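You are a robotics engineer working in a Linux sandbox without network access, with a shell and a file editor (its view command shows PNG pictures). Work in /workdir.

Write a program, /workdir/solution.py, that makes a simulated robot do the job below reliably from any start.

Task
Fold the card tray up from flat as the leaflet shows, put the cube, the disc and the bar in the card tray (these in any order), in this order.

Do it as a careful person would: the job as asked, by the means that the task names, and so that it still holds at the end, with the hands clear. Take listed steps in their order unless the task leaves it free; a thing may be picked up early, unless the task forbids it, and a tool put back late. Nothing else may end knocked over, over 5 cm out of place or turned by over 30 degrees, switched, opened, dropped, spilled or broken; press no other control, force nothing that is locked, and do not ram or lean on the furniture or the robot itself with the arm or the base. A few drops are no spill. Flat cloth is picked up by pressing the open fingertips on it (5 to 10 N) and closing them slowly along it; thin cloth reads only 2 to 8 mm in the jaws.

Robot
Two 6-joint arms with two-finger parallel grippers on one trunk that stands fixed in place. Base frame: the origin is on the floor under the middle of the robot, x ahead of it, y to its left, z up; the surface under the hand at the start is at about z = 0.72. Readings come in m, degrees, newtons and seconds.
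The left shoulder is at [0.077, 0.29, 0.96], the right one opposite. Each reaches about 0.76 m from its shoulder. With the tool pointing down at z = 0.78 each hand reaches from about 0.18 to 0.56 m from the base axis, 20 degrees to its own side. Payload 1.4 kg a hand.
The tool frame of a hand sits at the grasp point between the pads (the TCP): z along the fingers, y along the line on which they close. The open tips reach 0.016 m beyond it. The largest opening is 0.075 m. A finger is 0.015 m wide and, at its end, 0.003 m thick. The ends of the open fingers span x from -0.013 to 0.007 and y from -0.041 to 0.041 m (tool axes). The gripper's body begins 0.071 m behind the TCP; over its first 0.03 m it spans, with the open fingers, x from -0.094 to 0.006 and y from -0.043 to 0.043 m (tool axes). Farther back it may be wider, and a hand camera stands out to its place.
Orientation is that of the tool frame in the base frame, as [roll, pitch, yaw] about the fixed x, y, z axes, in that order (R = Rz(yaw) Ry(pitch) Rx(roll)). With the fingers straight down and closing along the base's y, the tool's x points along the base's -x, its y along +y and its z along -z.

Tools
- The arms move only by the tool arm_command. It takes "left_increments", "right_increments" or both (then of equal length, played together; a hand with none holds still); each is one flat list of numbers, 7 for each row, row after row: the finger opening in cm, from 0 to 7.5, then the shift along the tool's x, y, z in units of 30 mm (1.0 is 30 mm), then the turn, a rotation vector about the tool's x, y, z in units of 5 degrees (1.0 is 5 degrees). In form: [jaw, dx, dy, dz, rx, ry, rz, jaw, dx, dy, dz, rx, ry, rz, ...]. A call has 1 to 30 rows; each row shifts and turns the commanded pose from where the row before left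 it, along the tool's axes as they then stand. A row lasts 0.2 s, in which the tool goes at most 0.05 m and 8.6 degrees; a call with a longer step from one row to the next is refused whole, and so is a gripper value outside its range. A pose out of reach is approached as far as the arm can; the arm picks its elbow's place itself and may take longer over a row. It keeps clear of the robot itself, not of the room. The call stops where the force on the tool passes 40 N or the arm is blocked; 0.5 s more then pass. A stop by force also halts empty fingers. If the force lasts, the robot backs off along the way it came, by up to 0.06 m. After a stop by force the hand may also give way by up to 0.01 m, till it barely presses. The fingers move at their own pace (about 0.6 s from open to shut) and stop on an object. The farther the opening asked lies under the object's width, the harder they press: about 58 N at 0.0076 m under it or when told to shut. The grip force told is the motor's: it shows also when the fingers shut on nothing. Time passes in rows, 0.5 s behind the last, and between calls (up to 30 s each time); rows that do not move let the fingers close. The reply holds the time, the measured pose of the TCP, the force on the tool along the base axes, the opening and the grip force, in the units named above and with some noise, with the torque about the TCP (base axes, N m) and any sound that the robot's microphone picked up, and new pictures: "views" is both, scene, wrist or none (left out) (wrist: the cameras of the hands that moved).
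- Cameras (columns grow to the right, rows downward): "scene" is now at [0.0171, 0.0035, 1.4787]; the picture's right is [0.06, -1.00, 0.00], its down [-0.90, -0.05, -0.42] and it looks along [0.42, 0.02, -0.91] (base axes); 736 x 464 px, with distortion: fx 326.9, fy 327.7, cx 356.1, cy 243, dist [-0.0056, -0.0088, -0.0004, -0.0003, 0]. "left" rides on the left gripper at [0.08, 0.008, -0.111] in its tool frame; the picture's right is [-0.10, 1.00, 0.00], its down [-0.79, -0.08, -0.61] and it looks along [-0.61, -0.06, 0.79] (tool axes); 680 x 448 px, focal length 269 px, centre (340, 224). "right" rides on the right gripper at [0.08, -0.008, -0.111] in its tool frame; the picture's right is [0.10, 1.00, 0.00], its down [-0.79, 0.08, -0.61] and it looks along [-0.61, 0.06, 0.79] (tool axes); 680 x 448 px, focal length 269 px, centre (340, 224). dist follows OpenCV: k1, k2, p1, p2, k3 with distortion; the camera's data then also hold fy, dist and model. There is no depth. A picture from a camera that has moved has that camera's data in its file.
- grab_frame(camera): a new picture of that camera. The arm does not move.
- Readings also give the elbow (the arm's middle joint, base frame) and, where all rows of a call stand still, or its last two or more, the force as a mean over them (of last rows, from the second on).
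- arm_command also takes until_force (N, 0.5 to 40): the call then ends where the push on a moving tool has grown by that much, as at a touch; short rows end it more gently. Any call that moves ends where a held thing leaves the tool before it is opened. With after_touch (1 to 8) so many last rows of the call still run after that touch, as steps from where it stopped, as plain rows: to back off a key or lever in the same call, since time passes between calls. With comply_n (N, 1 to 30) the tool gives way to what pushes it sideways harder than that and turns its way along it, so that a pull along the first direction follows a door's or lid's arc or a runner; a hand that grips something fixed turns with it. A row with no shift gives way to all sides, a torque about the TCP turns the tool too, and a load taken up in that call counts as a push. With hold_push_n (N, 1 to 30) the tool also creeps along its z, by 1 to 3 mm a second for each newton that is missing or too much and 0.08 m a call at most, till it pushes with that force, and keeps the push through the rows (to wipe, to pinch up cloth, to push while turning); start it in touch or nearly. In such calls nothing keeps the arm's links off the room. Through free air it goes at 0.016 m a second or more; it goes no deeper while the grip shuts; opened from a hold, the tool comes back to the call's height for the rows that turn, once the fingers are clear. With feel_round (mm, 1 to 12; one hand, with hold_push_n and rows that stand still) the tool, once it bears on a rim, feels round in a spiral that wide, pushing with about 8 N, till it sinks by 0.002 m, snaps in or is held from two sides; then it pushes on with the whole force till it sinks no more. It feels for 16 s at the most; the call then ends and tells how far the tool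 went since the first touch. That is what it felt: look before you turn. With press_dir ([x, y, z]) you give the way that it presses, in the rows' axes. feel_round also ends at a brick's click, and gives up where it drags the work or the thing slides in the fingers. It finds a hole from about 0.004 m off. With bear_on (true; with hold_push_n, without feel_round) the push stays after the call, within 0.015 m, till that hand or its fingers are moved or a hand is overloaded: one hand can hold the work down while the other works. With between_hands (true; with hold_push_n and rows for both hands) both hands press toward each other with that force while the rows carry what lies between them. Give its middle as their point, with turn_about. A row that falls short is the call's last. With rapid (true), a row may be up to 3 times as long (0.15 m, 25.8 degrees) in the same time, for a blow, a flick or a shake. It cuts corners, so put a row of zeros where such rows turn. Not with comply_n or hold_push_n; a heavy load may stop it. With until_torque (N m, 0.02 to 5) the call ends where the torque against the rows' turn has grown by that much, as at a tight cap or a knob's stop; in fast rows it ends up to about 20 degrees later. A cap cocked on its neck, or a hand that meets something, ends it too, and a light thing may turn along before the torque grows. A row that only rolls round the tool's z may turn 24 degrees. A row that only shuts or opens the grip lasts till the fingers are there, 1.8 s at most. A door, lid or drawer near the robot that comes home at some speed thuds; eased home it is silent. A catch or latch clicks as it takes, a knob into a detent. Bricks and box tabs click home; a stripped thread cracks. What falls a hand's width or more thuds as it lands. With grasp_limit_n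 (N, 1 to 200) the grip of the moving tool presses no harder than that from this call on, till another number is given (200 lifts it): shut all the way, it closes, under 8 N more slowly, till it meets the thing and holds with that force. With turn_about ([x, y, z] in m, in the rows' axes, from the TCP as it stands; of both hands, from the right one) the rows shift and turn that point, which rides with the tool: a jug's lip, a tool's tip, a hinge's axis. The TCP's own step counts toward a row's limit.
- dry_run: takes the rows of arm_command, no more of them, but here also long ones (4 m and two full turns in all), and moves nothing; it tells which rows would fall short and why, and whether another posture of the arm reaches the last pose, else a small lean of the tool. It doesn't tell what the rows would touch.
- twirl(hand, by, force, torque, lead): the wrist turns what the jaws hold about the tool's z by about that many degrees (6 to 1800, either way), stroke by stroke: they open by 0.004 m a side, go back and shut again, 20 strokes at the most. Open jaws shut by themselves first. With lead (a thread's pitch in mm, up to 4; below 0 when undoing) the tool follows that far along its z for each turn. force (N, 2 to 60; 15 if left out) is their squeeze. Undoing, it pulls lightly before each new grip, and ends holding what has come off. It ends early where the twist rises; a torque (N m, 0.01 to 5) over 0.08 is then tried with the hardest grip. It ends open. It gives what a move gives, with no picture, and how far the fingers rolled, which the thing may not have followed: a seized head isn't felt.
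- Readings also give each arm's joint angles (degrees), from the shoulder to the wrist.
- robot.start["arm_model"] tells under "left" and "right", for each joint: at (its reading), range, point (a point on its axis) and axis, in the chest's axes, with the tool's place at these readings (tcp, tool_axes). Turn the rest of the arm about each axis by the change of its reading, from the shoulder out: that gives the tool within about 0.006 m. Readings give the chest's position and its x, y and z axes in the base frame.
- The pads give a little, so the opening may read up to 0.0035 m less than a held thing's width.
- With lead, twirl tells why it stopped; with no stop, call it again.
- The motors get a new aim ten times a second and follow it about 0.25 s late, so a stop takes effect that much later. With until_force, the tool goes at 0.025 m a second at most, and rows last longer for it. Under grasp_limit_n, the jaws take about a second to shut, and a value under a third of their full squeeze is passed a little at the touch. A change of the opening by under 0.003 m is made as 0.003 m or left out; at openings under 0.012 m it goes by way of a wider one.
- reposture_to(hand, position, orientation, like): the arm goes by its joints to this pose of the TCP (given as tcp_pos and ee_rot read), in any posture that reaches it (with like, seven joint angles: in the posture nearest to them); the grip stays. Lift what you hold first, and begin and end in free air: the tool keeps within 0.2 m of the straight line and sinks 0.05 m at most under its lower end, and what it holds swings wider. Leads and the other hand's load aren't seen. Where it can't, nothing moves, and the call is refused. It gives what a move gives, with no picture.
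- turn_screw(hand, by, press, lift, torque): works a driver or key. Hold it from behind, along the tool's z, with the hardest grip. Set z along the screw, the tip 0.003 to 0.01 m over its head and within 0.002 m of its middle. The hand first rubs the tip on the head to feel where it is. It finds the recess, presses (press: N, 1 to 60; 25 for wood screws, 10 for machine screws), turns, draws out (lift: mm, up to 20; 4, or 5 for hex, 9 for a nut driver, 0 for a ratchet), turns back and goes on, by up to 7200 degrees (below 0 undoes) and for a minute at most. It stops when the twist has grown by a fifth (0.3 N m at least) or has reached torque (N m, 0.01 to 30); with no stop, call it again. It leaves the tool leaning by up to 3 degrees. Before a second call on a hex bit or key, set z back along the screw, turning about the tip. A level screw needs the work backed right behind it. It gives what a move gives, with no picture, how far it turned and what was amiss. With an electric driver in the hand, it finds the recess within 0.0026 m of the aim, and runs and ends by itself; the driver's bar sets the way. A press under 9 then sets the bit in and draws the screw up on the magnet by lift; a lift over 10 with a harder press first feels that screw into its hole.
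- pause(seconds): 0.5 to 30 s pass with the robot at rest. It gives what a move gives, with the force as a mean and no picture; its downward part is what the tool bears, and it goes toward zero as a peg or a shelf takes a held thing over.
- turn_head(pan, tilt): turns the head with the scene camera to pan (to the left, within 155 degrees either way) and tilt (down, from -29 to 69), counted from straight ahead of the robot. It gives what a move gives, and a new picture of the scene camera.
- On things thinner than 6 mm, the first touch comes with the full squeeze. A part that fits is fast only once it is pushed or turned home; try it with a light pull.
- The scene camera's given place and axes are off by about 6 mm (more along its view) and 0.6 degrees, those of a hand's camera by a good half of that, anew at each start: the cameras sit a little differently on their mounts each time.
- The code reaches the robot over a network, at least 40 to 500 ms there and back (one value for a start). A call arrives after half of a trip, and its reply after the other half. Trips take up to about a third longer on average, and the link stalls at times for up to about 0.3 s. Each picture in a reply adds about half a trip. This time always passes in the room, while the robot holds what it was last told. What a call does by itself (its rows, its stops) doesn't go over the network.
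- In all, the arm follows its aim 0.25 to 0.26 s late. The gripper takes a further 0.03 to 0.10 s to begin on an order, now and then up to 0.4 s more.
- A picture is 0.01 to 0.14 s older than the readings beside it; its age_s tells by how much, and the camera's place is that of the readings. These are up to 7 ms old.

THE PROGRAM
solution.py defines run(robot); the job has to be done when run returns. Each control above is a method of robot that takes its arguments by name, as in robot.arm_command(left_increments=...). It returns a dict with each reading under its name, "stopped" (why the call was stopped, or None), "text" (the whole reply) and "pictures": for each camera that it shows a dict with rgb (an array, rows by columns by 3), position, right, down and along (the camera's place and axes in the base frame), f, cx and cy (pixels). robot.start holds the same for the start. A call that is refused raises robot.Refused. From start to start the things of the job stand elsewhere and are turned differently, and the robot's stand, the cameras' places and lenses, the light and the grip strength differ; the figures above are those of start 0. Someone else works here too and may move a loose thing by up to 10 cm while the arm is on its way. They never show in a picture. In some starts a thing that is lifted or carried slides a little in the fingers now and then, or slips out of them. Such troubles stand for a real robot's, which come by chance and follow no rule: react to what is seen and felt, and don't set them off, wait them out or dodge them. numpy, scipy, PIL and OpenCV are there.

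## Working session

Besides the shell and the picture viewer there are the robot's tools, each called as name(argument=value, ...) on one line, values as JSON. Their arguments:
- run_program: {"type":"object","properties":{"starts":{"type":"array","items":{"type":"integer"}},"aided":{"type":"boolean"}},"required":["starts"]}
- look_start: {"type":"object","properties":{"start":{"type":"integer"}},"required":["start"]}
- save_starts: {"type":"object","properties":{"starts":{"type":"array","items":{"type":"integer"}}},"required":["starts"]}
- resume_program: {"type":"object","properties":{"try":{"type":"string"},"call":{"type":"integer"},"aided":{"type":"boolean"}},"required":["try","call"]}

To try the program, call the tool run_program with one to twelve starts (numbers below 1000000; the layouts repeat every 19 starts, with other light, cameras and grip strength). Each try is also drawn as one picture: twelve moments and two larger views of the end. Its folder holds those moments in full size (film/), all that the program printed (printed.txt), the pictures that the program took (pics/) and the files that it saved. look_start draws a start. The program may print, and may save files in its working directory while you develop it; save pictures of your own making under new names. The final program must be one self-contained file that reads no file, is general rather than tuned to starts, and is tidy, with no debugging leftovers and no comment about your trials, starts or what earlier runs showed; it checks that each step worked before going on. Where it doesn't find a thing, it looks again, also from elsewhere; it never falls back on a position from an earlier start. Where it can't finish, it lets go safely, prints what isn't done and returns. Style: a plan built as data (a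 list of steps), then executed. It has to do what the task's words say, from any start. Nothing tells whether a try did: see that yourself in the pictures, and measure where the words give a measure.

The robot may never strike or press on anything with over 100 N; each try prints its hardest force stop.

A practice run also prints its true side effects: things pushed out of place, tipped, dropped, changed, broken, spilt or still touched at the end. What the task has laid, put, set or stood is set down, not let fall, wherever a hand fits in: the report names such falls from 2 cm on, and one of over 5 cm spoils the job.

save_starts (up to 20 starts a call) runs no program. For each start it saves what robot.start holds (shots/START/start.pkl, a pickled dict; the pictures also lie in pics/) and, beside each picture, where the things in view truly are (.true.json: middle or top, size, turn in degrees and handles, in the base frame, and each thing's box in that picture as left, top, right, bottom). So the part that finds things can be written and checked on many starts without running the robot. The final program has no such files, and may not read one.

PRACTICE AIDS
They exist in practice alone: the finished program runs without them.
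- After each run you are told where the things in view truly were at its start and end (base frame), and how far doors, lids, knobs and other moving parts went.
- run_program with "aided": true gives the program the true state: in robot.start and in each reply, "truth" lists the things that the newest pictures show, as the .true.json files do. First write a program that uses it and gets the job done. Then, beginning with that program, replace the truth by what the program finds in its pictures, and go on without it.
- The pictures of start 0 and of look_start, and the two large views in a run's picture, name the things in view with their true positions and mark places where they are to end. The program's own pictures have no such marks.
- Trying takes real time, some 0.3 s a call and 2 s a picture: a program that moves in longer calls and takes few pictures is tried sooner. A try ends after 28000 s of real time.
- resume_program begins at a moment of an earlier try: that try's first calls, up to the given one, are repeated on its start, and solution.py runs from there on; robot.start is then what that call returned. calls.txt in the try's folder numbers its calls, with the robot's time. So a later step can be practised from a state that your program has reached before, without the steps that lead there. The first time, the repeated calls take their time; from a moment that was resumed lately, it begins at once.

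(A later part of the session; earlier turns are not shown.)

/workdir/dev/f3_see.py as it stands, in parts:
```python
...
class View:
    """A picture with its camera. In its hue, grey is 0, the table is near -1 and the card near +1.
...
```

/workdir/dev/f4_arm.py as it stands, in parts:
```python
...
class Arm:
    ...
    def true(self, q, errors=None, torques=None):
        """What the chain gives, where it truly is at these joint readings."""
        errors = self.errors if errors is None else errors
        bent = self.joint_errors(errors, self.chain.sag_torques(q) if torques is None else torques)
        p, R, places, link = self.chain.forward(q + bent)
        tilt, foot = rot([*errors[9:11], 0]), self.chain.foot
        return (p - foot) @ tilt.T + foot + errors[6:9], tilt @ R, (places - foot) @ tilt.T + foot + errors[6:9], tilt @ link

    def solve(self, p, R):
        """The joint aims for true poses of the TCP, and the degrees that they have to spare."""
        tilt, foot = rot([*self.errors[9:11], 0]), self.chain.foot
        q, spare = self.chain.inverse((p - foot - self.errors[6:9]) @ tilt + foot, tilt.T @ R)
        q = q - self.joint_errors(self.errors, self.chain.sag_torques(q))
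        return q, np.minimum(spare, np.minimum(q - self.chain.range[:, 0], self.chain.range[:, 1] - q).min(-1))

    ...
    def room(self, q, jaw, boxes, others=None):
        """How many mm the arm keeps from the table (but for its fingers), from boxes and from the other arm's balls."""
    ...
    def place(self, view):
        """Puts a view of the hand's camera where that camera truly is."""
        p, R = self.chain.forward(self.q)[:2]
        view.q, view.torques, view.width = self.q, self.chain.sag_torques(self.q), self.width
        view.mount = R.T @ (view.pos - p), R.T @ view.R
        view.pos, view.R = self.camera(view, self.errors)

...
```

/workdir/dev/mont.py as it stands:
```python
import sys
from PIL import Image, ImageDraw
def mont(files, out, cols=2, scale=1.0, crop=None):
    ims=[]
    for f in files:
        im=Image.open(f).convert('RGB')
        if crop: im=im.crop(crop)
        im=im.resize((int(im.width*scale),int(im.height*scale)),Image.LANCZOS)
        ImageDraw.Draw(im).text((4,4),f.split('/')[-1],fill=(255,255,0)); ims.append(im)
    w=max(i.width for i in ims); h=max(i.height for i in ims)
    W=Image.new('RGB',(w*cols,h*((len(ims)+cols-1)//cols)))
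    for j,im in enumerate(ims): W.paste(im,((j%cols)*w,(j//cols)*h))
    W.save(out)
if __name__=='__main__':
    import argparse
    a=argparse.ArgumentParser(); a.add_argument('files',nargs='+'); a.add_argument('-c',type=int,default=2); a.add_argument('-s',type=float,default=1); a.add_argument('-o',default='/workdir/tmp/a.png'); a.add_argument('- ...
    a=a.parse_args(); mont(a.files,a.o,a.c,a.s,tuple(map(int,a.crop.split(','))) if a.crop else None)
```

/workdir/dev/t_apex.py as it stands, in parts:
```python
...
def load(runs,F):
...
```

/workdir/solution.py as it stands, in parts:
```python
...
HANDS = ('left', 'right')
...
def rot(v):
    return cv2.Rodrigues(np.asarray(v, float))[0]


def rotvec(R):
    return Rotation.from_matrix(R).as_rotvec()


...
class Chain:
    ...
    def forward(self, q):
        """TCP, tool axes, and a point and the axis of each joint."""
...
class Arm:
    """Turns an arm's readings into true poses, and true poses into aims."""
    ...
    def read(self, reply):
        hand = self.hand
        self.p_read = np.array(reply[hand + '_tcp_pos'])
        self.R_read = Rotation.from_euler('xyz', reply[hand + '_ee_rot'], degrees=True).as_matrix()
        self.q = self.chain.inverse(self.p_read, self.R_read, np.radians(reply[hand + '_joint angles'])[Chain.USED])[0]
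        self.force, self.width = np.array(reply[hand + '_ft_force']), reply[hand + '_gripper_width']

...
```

View /workdir/tmp/a.png

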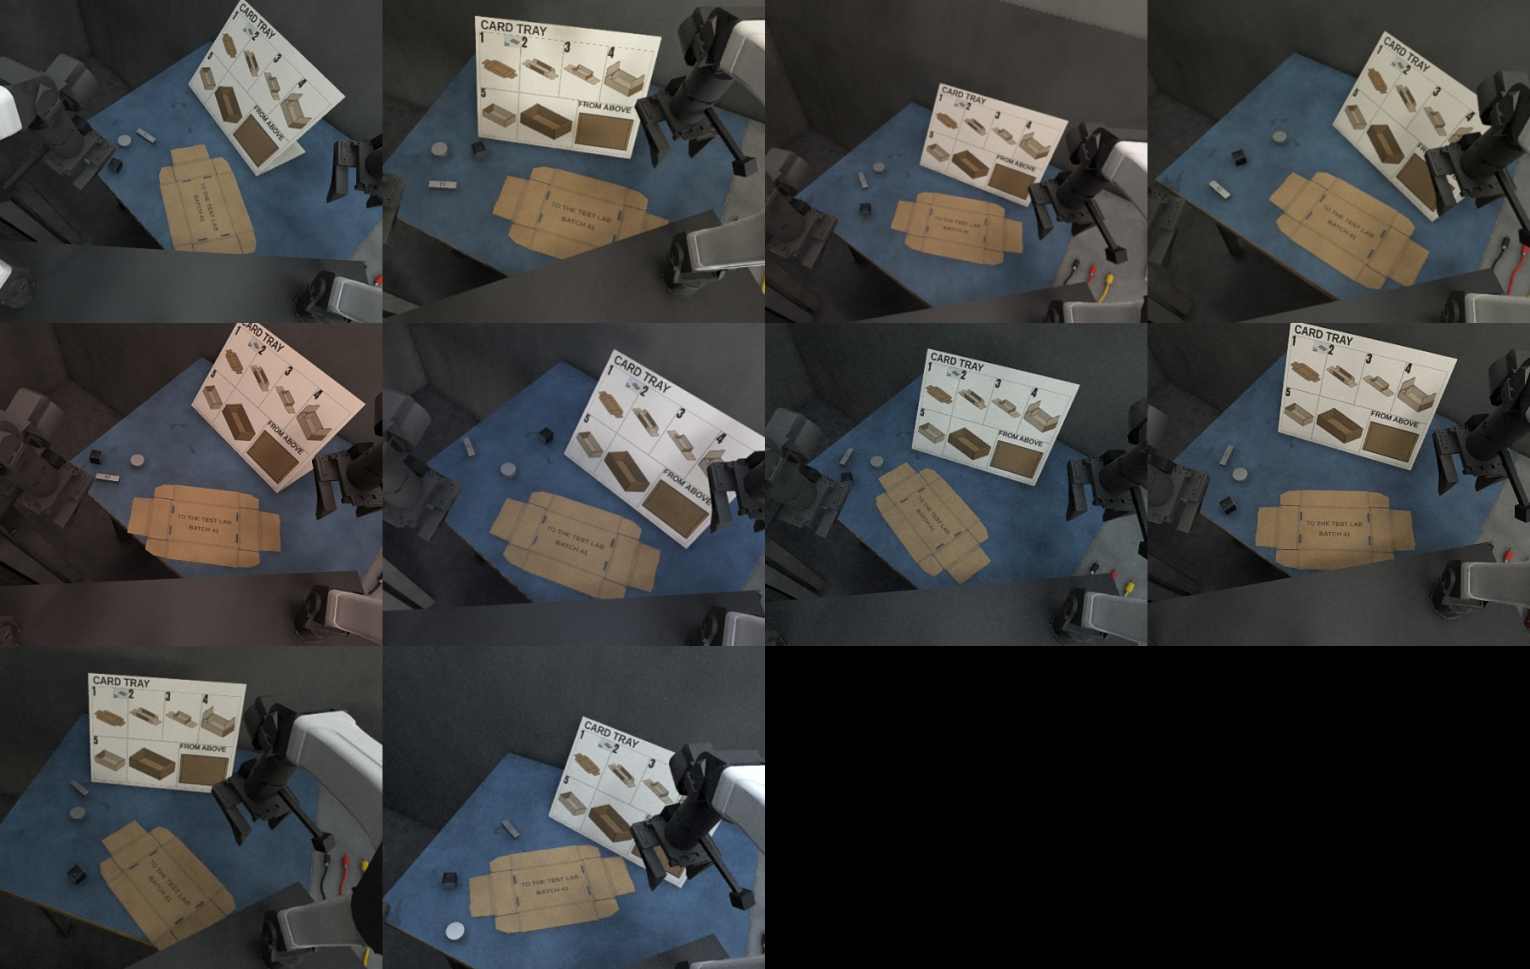

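```bash
cd /workdir; tail -12 runs/053_start10/solution.py; cut -c1-220 runs/053_start10/printed.txt; tail -14 runs/039_start10/solution.py; cut -c1-200 runs/039_start10/printed.txt | head -50
```

```text
    if dwell: h.call('pause', seconds=dwell)
    h.move({hand: [leg(r, j) for r, j in zip(rs[::-2], js[::-2])] + [dict(p=T(xt, side * y, 8), step=.008), dict(p=T(xt, side * y, 75))]}, views='wrist'); retruth(x); x.rep('off', '')
def run(robot):
    x = XP(robot, '/workdir/runs/014_start10/cal.pkl'); h = x.h; T = x.T; x.off = np.array([0.0053, 0.0005, 0])
    try:
        for side in (1,):
            pry2(x, side, [14, 22, 30], 16, 30); pry2(x, side, [15, 24, 33], 12, 30); x.mark('pried')
            erect2(x, side); x.mark('erect'); crease(x, side)
        x.mark('walls')
    except Trouble as e: print(e)
    finally:
        x.spy.save()
   [21] stops so far: 1, the hardest at 40 N
   [21] stopped in row 1 (right hand): the force on the tool passed its limit at 40 N (the readings are from after the stop); the commanded pose is now the measured one
 21 shut 68.3 4.1: r aim [11.7 50.1  1. ] at [11.7 50.1  1. ] F [-4.2  1.7  7.5]
   [22] stops so far: 1, the hardest at 40 N
 22 roll 14 want 22 67.4: 0.0644 13.4: r aim [ 10.   48.5 -18.5] at [16.8 48.8 -6. ] F [-2.  -1.2 32.9] | bw=22 tray [0.1 2.8 1. ] 0 0
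   [23] stops so far: 1, the hardest at 40 N
 23 roll 22 want 32 66.4: 0.0437 0.0: r aim [ 10.   57.6 -14.6] at [16.3 55.  -4.3] F [-2.  -9.2 31.7] | bw=8 tray [-0.4  6.4  1. ] 0 0
   [24] stops so far: 1, the hardest at 40 N
 24 roll 30 want 42 65.2: 0.0 6.6: r aim [10.  75.3 -2.6] at [10.9 76.8  0.9] F [-1.3 -3.5  9.4] | bw=8 tray [-0.1 26.9  1. ] 0 0
   [25] stops so far: 1, the hardest at 40 N
 25 off: | bw=8 tray [0. 0. 1.] 0 0
   [26] stops so far: 1, the hardest at 40 N
   [27] stops so far: 1, the hardest at 40 N
   [28] stops so far: 1, the hardest at 40 N
   [29] stops so far: 1, the hardest at 40 N
 29 shut 68.3 7.6: r aim [ 10.   48.5 -13.9] at [17.3 47.1 -2.7] F [-2.   0.4 28.6]
   [30] stops so far: 1, the hardest at 40 N
 30 roll 15 want 31 66.2: 0.0658 13.4: r aim [ 10.   45.7 -13.7] at [17.2 46.5 -3.3] F [ 0.4 -1.4 31.5] | bw=32 tray [-0.5  3.6  1. ] 0 0
   [31] stops so far: 1, the hardest at 40 N
 31 roll 24 want 42 64.7: 0.0486 11.7: r aim [ 10.   52.8 -10.5] at [15.3 64.5  0.2] F [ 1.  -3.4 22.2] | bw=39 tray [-0.6  2.2  1. ] 0 0
   [32] stops so far: 1, the hardest at 40 N
 32 roll 33 want 54 62.8: 0.0486 11.9: r aim [10.  51.4 -9.9] at [14.  62.8  0.6] F [ 2.6 -2.3 17.3] | bw=48 tray [-0.6  2.2  1. ] 0 0
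   [33] stops so far: 1, the hardest at 40 N
 33 off: | bw=20 tray [0. 0. 1.] 0 0
MARK pried 33
   [34] stops so far: 1, the hardest at 40 N
 34 under: r aim [ 10. 109.   3.] at [ 13.4 109.    1.2] F [-0.5 -0.3  2.2] | bw=20 tray [0. 0. 1.] 0 0
   [35] stops so far: 1, the hardest at 40 N
 35 grip 0.0021: r aim [10.  74.6 21.6] at [13.8 62.4 28.6] F [-2.9  7.4  5.5] | bw=52 tray [ -0.5 -23.3   1. ] -2 0
   [36] stops so far: 2, the hardest at 46 N
   [36] stopped in row 12 (right hand): the force on the tool passed its limit at 46 N (the readings are from after the stop); the commanded pose is now the measured one
 36 up 125: r aim [16.8 27.8 36.6] at [16.8 27.8 36.6] F [ 0.  -0.8 11. ] | bw=93 tray [  2.5 -32.7   1. ] -1 0
   [37] stops so far: 2, the hardest at 46 N
 37 open: | bw=61 tray [0. 0. 1.] 0 0
MARK erect 37
   [38] stops so far: 2, the hardest at 46 N
   [39] stops so far: 2, the hardest at 46 N
   [40] stops so far: 2, the hardest at 46 N
 40 lean: r aim [ 10.   20.5 -10.6] at [16.9 16.8 -0.4] F [ 3.   0.9 26.1]
20.459654009024675 22.641505776511504
   [41] stops so far: 2, the hardest at 46 N
 41 j 57 0.0567 0.1: r aim [ 10.   20.5 -10.5] at [18.3 18.8 -0.9] F [-0.1 -2.7 29.9] | bw=89 tray [0. 0. 1.] 0 0
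   [42] stops so far: 3, the hardest at 46 N
   [42] stopped in row 2 (right hand): the force on the tool passed its limit at 40 N (the readings are from after the stop); the commanded pose is now the measured one
 42 j 40 0.0528 0.4: r aim [16.4 19.8  1.9] at [16.4 19.8  1.9] F [ 0.5 -1.8  7.3] | bw=92 tray [0. 0. 1.] 0 0
Traceback (most recent call last):
  File "solution.py", line 592, in run
    erect2(x, side); x.mark('erect'); crease(x, side)
                                      ~~~~~~^^^^^^^^^
  File "solution.py", line 584, in crease
    h.move({hand: [leg(r, j) for r, j in zip(rs[i + 1:i + 5], js[i + 1:i + 5])] + [dict(rest=2)]}, views='wrist', grasp_limit_n=200); x.rep(f'j {js[i + 4]:.0f} {a.width} {h.reply[hand + "_grip_force"]}', k, finger(s, a.w
    ~~~~~~^^^^^^^^^^^^^^^^^^^^^^^^^^^^^^^^^^^^^^^^^^^^^^^^^^^^^^^^^^^^^^^^^^^^^^^^^^^^^^^^^^^^^^^^^^^^^^^^^^^^^^^^^^^^^^^^^^^^^^^^^^
  File "solution.py", line 406, in move
    return self.play({hand: self.rows(self.arms[hand], way) for hand, way in ways.items()}, views, **options)
           ~~~~~~~~~^^^^^^^^^^^^^^^^^^^^^^^^^^^^^^^^^^^^^^^^^^^^^^^^^^^^^^^^^^^^^^^^^^^^^^^^^^^^^^^^^^^^^^^^^
  File "solution.py", line 421, in play
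    reply = self.call('arm_command', **arguments)
  File "solution.py", line 368, in call
    self.reply = getattr(self.robot, name)(**arguments)
                 ~~~~~~~~~~~~~~~~~~~~~~~~~^^^^^^^^^^^^^
  File "solution.py", line 439, in f
    o = getattr(s.r, name)(**kw); s.n += 1; s.log.append((name, kw, o))
Refused: row 1 steps farther than a row can; nothing moved
        x.mark('held')
        ear2(x, 1, 30, top=153, wall=88); ear2(x, -1, 30, head=0, tilt=12, radius=38, top=152, wall=88)
        x.mark('ears')
        release(x); h.move({'left': [dict(p=np.array([0.3, 0.2, 0.95]), R=tool(-40, 15))]}, views='wrist'); retruth(x)
        pitch(x, -1)
        x.mark('pitched')
        h.move({'right': [dict(p=T(130, -30, 150)), dict(p=T(200, 0, 140), R=x.f.R @ tool(90, 12))]})
        hold(x, at=(-55, 0), head=20, tilt=29); retruth(x)
        x.mark('held2')
        sweep(x)
        x.mark('end1')
    except Trouble as e: print(e)
    finally:
        x.spy.save()
149 30 (144.5, -13.8, array([-1.6,  1.5,  9.2])) -> 88.2
149 30 (140.1, -7.3, array([ 7.7, -9.8, 31.9])) -> 83.7
 58 air: r aim [ 38.8 -33.6  50.5] at [ 39.1 -32.9  49.9] F [-4.1  1.1 -1.6] | bw=84 fw=78 lfe=-12 rfe=-12 tray [12.5 22.  13. ] 26 10
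 59 set: r aim [ -2.  -63.   91.4] at [ -4.4 -59.4  90.3] F [-0.6  0.2 -2.6] | bw=83 fw=88 lfe=-12 rfe=-12 tray [0. 0. 1.] 0 0
MARK placed 59
 62 hold: l aim [-120.    -0.   -12.6] at [-122.6   -2.3   -0.6] F [-4.2 -8.2 22.5] | bw=83 fw=88 lfe=-12 rfe=-12 tray [-0.3  1.   2. ] 0 0
MARK held 62
 63 grip 0.0088: r aim [138.5  56.4  29.7] at [139.6  56.7  29.4] F [ 0.2 -0.3 -1.1] | bw=85 fw=88 lfe=-12 rbe=7 rfe=-12 tray [0. 0. 2.] 0 0
 64 153 0.0028: r aim [55.7 42.5 30.2] at [55.3 42.2 31.5] F [-2.7  2.4 -0.9] | bw=87 fw=88 lfe=-12 rbe=152 rfe=-12 tray [0. 0. 3.] 0 1
 66 off: | bw=84 fw=88 lfe=-12 rbe=91 rfe=-12 tray [1.  0.3 2. ] -1 0
 67 grip 0.0119: r aim [132.5 -57.2  29.7] at [133.7 -58.4  30.4] F [ 1.  -4.1  0.5] | bw=84 fw=88 lfe=-12 rbe=91 tray [1.  0.3 2. ] -1 0
 68 152 0.0024: r aim [ 61.3 -44.6  30.1] at [ 60.6 -44.1  31. ] F [-2.7  2.1  2. ] | bw=84 fw=88 lfe=-12 rbe=91 rfe=151 tray [1.  0.3 1. ] -1 0
 70 off: | bw=84 fw=88 lfe=-12 rbe=91 rfe=91 tray [1.  0.3 1. ] -1 0
MARK ears 70
 74 pitch 30: r aim [ 78.9 -62.3  43.7] at [ 88.5 -64.7  43.5] F [-2.1  2.8 -0.1] | bw=84 fw=88 lfe=-12 rbe=90 rfe=90 row=24 rwt=2 tray [25.6 -2.  48. ] -1 27
 75 pitch 50: r aim [ 94.7 -62.3  48.3] at [103.9 -64.4  46.3] F [0.1 2.1 2.2] | bw=84 fw=89 lfe=-12 rbe=90 rfe=90 row=47 tray [46.2 -1.3 74. ] -2 47
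 76 pitch 68: r aim [109.4 -62.3  47.5] at [112.6 -63.2  45.9] F [0.8 0.5 3.5] | bw=84 fw=89 lfe=-12 rbe=90 rfe=90 row=66 tray [65.1 -2.1 92. ] -1 67
 77 off: | bw=84 fw=88 lfe=-12 rbe=90 rfe=90 row=31 tray [-2.2  0.4  2. ] 1 0
MARK pitched 77
 80 hold: l aim [-55.   -0.  -13.4] at [-58.4  -1.3  -1. ] F [-6.8 -5.6 23.1] | bw=84 fw=88 lfe=-12 rbe=90 rfe=90 tray [0. 0. 1.] 0 0
MARK held2 80
 81 behind 0.0123: r aim [212.4  -5.   26.9] at [213.8  -7.9  27.2] F [-1.1 -4.3  1.5] | bw=84 fw=88 lfe=-12 rfe=90 row=31 tray [1.  0.3 1. ] 0 0
 82 up 60 0.0119: r aim [156.5  -5.   71.1] at [159.5  -5.7  69.8] F [ 1.4  0.6 -4.6] | bw=84 fw=88 lfe=-12 rbe=90 rfe=90 riw=3 row=53 rwt=4 tray [1.  0.3 1. ] 0 0
 83 up 90 0.0119: r aim [102.  -5.  91.] at [105.9  -6.2  89.9] F [ 2.1 -2.1 -1.4] | bw=84 fw=88 lfe=-12 rbe=90 rfe=90 riw=5 row=84 rwt=6 tray [1.  0.3 1. ] 0 0
 84 over 45 0.0399: r aim [75.1 -5.  83.6] at [78.7 -7.  84. ] F [ 3.8 -4.1  4. ] | bw=84 fw=88 lfe=-12 rbe=90 rfe=90 riw=13 row=90 rwt=25 tray [0.7 1.2 1. ] 0 0
 85 over 90 0.0465: r aim [65.7 -5.  58.8] at [63.8 -6.4 62.2] F [ 0.4 -0.8  5.1] | bw=84 fw=88 lfe=-12 rbe=91 rfe=90 riw=12 row=90 rwt=67 tray [0.7 1.2 1. ] 0 0
 86 over 120 0.0437: r aim [66.6 -5.  40.5] at [63.  -6.  43.5] F [ 2.1 -3.3  4.7] | bw=85 fw=88 lfe=-12 rbe=90 rfe=90 riw=14 row=90 rwt=96 tray [0.7 1.2 1. ] 0 0
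 87 over 150 0.0339: r aim [76.4 -5.  26.3] at [69.8 -3.7 28.7] F [-2.1  0.1  3.7] | bw=86 fw=88 lfe=-12 rbe=90 rfe=90 riw=37 row=90 rwt=99 tray [1.7 1.5 1. ] -1 0
 88 shut 0.0192: r aim [84.4 -7.  19.6] at [81.9 -4.5 24.7] F [-0.9  0.5 16.2] | bw=86 fw=88 lfe=-12 rbe=90 rfe=90 riw=61 row=90 rwt=98 tray [1.7 1.5 1. ] -1 0
 89 hard 0.0178: r aim [85.1 -7.  19.6] at [82.4 -5.  24.5] F [ 4.  -3.  14.4] | bw=85 fw=88 lfe=-12 rbe=90 rfe=90 riw=69 row=90 rwt=92 tray [1.7 1.5 1. ] -1 0
 90 off 0.0353: r aim [ 76.4  -7.  109.6] at [ 77.2  -8.8 108.2] F [ 0.3 -0.  -3.3] | bw=84 fw=88 lfe=-12 rbe=89 rfe=89 riw=37 row=52 rwt=56 tray [1.7 1.5 1. ] 0 0
MARK end1 90
```

```bash
cd /workdir; ls runs/053_start10/pics/*.png | head -30; python dev/mont.py $(ls runs/053_start10/pics/*right.png | tail -12) -c 4 -s 0.5
```

```text
runs/053_start10/pics/033_right.png
runs/053_start10/pics/034_right.png
runs/053_start10/pics/035_right.png
runs/053_start10/pics/037_right.png
runs/053_start10/pics/044_right.png
runs/053_start10/pics/045_right.png
runs/053_start10/pics/047_right.png
runs/053_start10/pics/048_right.png
runs/053_start10/pics/049_right.png
runs/053_start10/pics/051_right.png
runs/053_start10/pics/052_right.png
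runs/053_start10/pics/054_right.png
runs/053_start10/pics/059_right.png
runs/053_start10/pics/061_right.png
```

View /workdir/tmp/a.png

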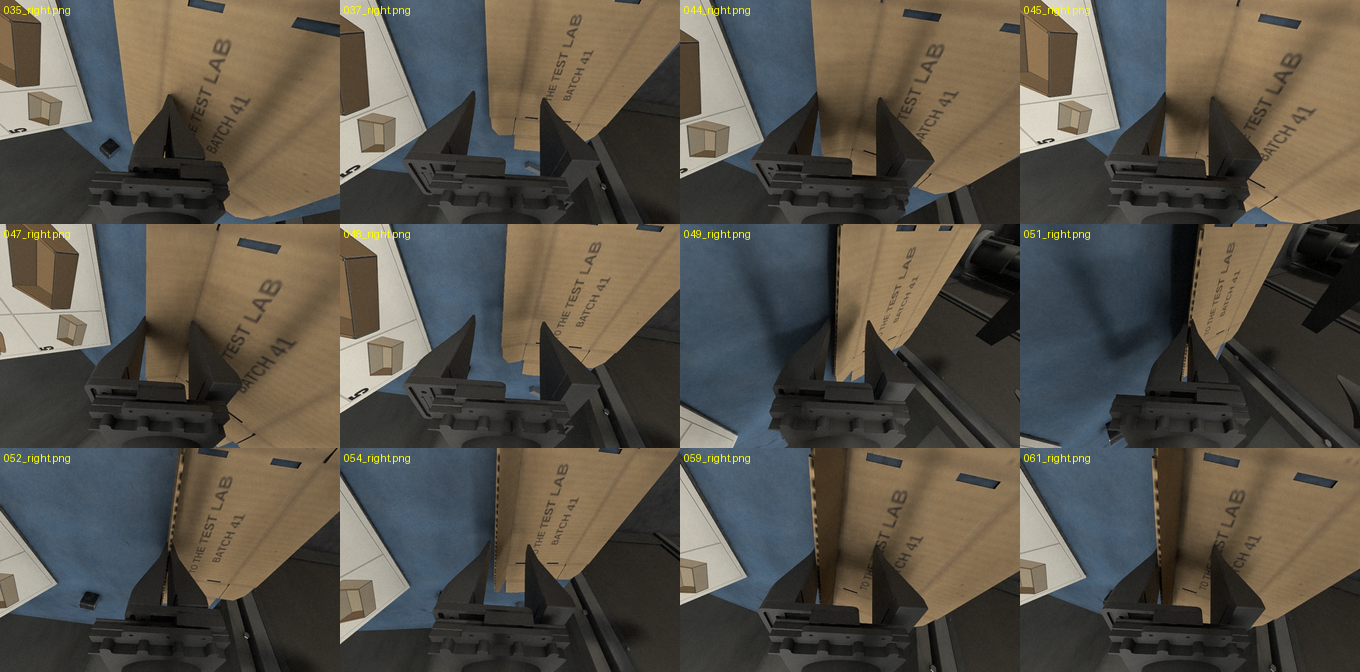

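```bash
cd /workdir/dev; cat > /tmp/t.py <<'E'
import pickle
for f in ('f1_base','f2_things','f3_see','f4_arm'): exec(open(f+'.py').read())
np.set_printoptions(precision=1,suppress=True,linewidth=200)
for n in range(10):
    L=pickle.load(open(f'/workdir/runs/056_start{n}/log.pkl','rb')); s=L[0][2]; out=[]
    for h in HANDS:
        a=Arm(s,h); p,R=a.chain.forward(a.q)[:2]
        for name,kw,o in L[1:]:
            for r in np.reshape(kw.get(h+'_increments',[]),(-1,7)):
                p=p+R@r[1:4]*.03; R=R@rot(r[4:]*5)
        a.read(o); p1,R1=a.chain.forward(a.q)[:2]
        out+= [(p1-p)*1000, rotvec(R1@R.T)]
    print(n,*out)
print(a.chain.range, L[-1][2].keys(), L[-1][2]['text'][:1500])
E
python /tmp/t.py; tail -8 ../runs/056_start0/solution.py
```

```text
0 [-2.4  0.3 -0.4] [0.5 0.3 0.4] [ 2.  -0.2 -0.5] [-0.6 -0.1 -1.3]
1 [-0.4 -0.4 -1.3] [0.4 0.2 1.9] [-2.2 -1.4  1.3] [-0.2  0.6 -0.9]
2 [-0.9  0.3 -0.3] [0.4 0.4 0.5] [-3.2 -0.1 -0.3] [-0.3  0.9 -1.6]
3 [ 1.5 -0.5 -0.2] [ 0.2 -0.1  0.7] [ 2.8 -0.6  0.5] [-0.5 -0.4 -1.3]
4 [-1.6  2.2 -0.2] [0.6 0.2 0.5] [-3.5  1.5  0.2] [-0.1  1.1 -1.7]
5 [-0.2  0.7 -0.4] [0.3 0.3 0.5] [-4.   0.4 -0. ] [-0.3  1.  -1.5]
6 [1.2 2.5 0.6] [0.4 0.  0.6] [ 1.4 -0.7 -0.9] [-0.3  0.  -1.5]
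7 [ 1.5  0.3 -0.3] [ 0.4 -0.3  0.7] [-2.2 -0.2  0.1] [-0.7  1.  -1.6]
8 [-0.5  1.3 -0.5] [0.4 0.2 1.7] [ 1.1 -1.2  0.8] [-0.5 -0.2 -0.6]
9 [-0.   1.   0.3] [0.5 0.3 1.2] [-3.3  3.3  0.3] [-0.3  0.9 -1.6]
[[-148.  173.]
 [ -88.  118.]
 [   2.  175.]
 [ -88.   88.]
 [   2.  178.]
 [-118.  118.]] dict_keys(['stopped', 'text', 'time_s', 'left_tcp_pos', 'left_ee_rot', 'left_ft_force', 'left_wrist_torque', 'left_gripper_width', 'left_grip_force', 'left_joint angles', 'left_elbow', 'right_tcp_pos', 'right_ee_rot', 'right_ft_force', 'right_wrist_torque', 'right_gripper_width', 'right_grip_force', 'right_joint angles', 'right_elbow', "left joints allow a turn about the tool's z of", "right joints allow a turn about the tool's z of", 'chest position', 'chest axes', 'head pan, tilt', 'truth', 'pictures']) time_s: 2.2
left_tcp_pos: [0.2723, 0.1999, 0.969]
left_ee_rot: [179.7, 10.2, 151.1]
left_ft_force: [2.6, -2.7, 2.3]
left_wrist_torque: [0.08, 0.03, 0.09]
left_gripper_width: 0.0752
left_grip_force: 0.0
left_joint angles: [25.6, -8.0, 0.0, 113.6, 64.2, 89.7, -3.3]
left_elbow: [0.0447, 0.307, 1.2208]
right_tcp_pos: [0.2491, -0.3573, 0.9688]
right_ee_rot: [-179.5, 9.7, 178.5]
right_ft_force: [3.0, -0.9, 2.6]
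right_wrist_torque: [-0.01, 0.04, -0.09]
right_gripper_width: 0.0752
right_grip_force: 0.1
right_joint angles: [-15.4, -16.0, 0.0, 119.9, 66.5, 88.2, -13.7]
right_elbow: [0.009, -0.286, 1.2141]
left joints allow a turn about the tool's z of: [120.0, -130.0]
right joints allow a turn about the tool's z of: [150.0, -110.0]
chest position: [0.0, 0.0, 0.9599]
chest axes: [[1.0, 0.0, 0.0], [0.0, 1.0, 0.0], [0.0, 0.0, 1.0]]
head pan, tilt: [-18.9, 51.2]
def tab(x, end='right'):
    c = np.cumsum([np.radians(angle(x, f'{end} {k}')) for k in ('outer wall', 'wall top', 'inner wall')])
    return np.round([98.3 + np.cos(c) @ [53, 6.85, 54.35], 1.5 + np.sin(c) @ [53, 6.85, 54.35]], 2).tolist()
def run(robot):
    x = XP(robot); h = x.h
    park = {'left': dict(p=np.array([0.27, 0.2, 0.95]), R=tool(-30, 10)), 'right': dict(p=np.array([0.25, -0.36, 0.95]), R=tool(0, 10))}
    h.move({k: [dict(park[k], jaw=OPEN)] for k in HANDS}, views='scene')
    x.spy.save()
```

```bash
cd /workdir/dev
cat > /tmp/t.py <<'E'
import pickle
for f in ('f1_base','f2_things','f3_see','f4_arm'): exec(open(f+'.py').read())
np.set_printoptions(precision=3,suppress=True,linewidth=200)
s=pickle.load(open(f'/workdir/shots/0/start.pkl','rb'))
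for h,q in (('left',(-10,-22,122,68,90,0)),('right',(-25,-22,122,68,90,0))):
    a=Arm(s,h); q=np.array(q,float); p,R,pl,_=a.true(q); print(p,R[:,2],pl, a.room(q,75,[]), a.solve(p,R), a.chain.hand, a.q)
    v=View(s['pictures'][h],np.zeros(101)); a.place(v); print(v.mount)
for n in range(19):
    s=pickle.load(open(f'/workdir/shots/{n}/start.pkl','rb')); print(n,[Arm(s,h).q.round() for h in HANDS],s['left_tcp_pos'],s['right_tcp_pos'],s['head pan, tilt'])
E
python /tmp/t.py
```

```text
[0.235 0.269 0.975] [ 0.193 -0.034 -0.981] [[ 0.08   0.297  0.96 ]
 [-0.017  0.314  1.205]
 [ 0.231  0.27   1.219]
 [ 0.245  0.267  1.147]] 113.39601891571667 (array([-10.   , -22.   , 122.001,  68.009,  90.   ,   0.   ]), np.float64(19.835383606861882)) [0.044 0.    0.166] [-28.947  12.101  88.79   78.688  90.568 -28.448]
(array([ 0.08 ,  0.008, -0.111]), array([[-0.097, -0.787, -0.609],
       [ 0.995, -0.077, -0.059],
       [-0.001, -0.612,  0.791]]))
[ 0.221 -0.375  0.975] [ 0.178 -0.083 -0.981] [[ 0.078 -0.308  0.96 ]
 [-0.011 -0.267  1.205]
 [ 0.217 -0.373  1.219]
 [ 0.23  -0.379  1.147]] 101.76371675159345 (array([-25.   , -22.   , 122.001,  68.009,  90.   ,  -0.   ]), np.float64(19.835362269639177)) [ 0.044 -0.     0.166] [33.888 21.187 90.257 68.059 89.61  33.489]
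(array([ 0.081, -0.007, -0.11 ]), array([[ 0.098, -0.786, -0.61 ],
       [ 0.995,  0.077,  0.06 ],
       [-0.   , -0.613,  0.79 ]]))
0 [array([-29.,  12.,  89.,  79.,  91., -28.]), array([34., 21., 90., 68., 90., 33.])] [0.3031, 0.1397, 0.9904] [0.3204, -0.0945, 0.932] [3.2, 64.9]
1 [array([-38.,  28.,  80.,  71.,  90., -37.]), array([ 12.,   8., 100.,  72.,  90.,  11.])] [0.3303, 0.058, 0.9322] [0.3176, -0.2353, 0.9658] [-18.8, 62.8]
2 [array([-33.,  20.,  92.,  68.,  90., -32.]), array([26.,  7., 96., 76., 90., 26.])] [0.3178, 0.1035, 0.9321] [0.2919, -0.1627, 0.9836] [-9.4, 53.9]
3 [array([-33.,  20.,  92.,  68.,  90., -33.]), array([13., 25., 85., 70., 90., 13.])] [0.32, 0.1023, 0.932] [0.3898, -0.2109, 0.9319] [-12.1, 58.0]
4 [array([-28.,  11.,  94.,  75.,  89., -28.]), array([27.,  8., 89., 82., 90., 26.])] [0.3012, 0.1497, 0.9742] [0.294, -0.1596, 1.0064] [-2.5, 64.2]
5 [array([-31.,  15.,  93.,  71.,  91., -30.]), array([28., 11., 90., 80., 90., 28.])] [0.3099, 0.1228, 0.954] [0.2994, -0.1479, 0.9952] [-3.6, 61.5]
6 [array([-15.,  12., 102.,  65.,  89., -14.]), array([33., 20., 92., 68., 90., 32.])] [0.3319, 0.2186, 0.9314] [0.3176, -0.1042, 0.9321] [-4.1, 61.6]
7 [array([-22.,  22.,  88.,  69.,  90., -21.]), array([33., 19., 82., 79., 90., 32.])] [0.3625, 0.1615, 0.9319] [0.3181, -0.1071, 0.9822] [-10.1, 65.4]
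8 [array([-47.,  24.,  87.,  69.,  90., -47.]), array([  4.,   8., 108.,  64.,  90.,   4.])] [0.2737, 0.0233, 0.9318] [0.3191, -0.2781, 0.9316] [-26.5, 56.8]
9 [array([-46.,  22.,  76.,  83.,  90., -46.]), array([14., 19., 87., 73., 90., 14.])] [0.2707, 0.0332, 0.9945] [0.3643, -0.2101, 0.9584] [-18.9, 51.2]
10 [array([-31.,  16.,  83.,  81.,  90., -30.]), array([28., 11., 83., 85., 90., 28.])] [0.3113, 0.1246, 0.9951] [0.2999, -0.1475, 1.0187] [-2.4, 59.0]
11 [array([-27.,   8.,  91.,  80.,  90., -26.]), array([44., 16., 90., 73., 90., 43.])] [0.2951, 0.1609, 0.9992] [0.2683, -0.0597, 0.9621] [0.4, 61.1]
12 [array([-34.,  22.,  89.,  68.,  90., -34.]), array([18., 17., 96., 67., 90., 18.])] [0.3232, 0.0896, 0.9315] [0.346, -0.1906, 0.9317] [-23.8, 60.2]
13 [array([-23.,  23.,  87.,  69.,  90., -22.]), array([27.,  9., 88., 83., 90., 26.])] [0.3637, 0.1573, 0.932] [0.294, -0.1596, 1.0137] [0.9, 61.3]
14 [array([-44.,  17.,  85.,  78.,  90., -43.]), array([ 2., 20., 92., 68., 90.,  2.])] [0.2682, 0.0583, 0.9814] [0.3772, -0.2843, 0.932] [-2.2, 60.5]
15 [array([-34.,  22.,  89.,  69.,  90., -34.]), array([29., 12., 88., 80., 90., 28.])] [0.3216, 0.0891, 0.9323] [0.3027, -0.1416, 0.9958] [-7.0, 60.0]
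16 [array([-33.,  19.,  86.,  75.,  90., -32.]), array([40.,  9., 88., 82., 90., 40.])] [0.3177, 0.104, 0.9645] [0.2556, -0.0967, 1.0089] [-8.0, 57.4]
17 [array([-34.,  21.,  82.,  77.,  90., -34.]), array([17., 15., 88., 77., 89., 16.])] [0.322, 0.095, 0.9691] [0.3407, -0.1996, 0.9817] [-3.3, 67.3]
18 [array([-19.,  18.,  95.,  67.,  90., -18.]), array([24., 26., 83., 70., 90., 24.])] [0.3489, 0.1894, 0.9314] [0.37, -0.1393, 0.9321] [15.2, 64.0]
```

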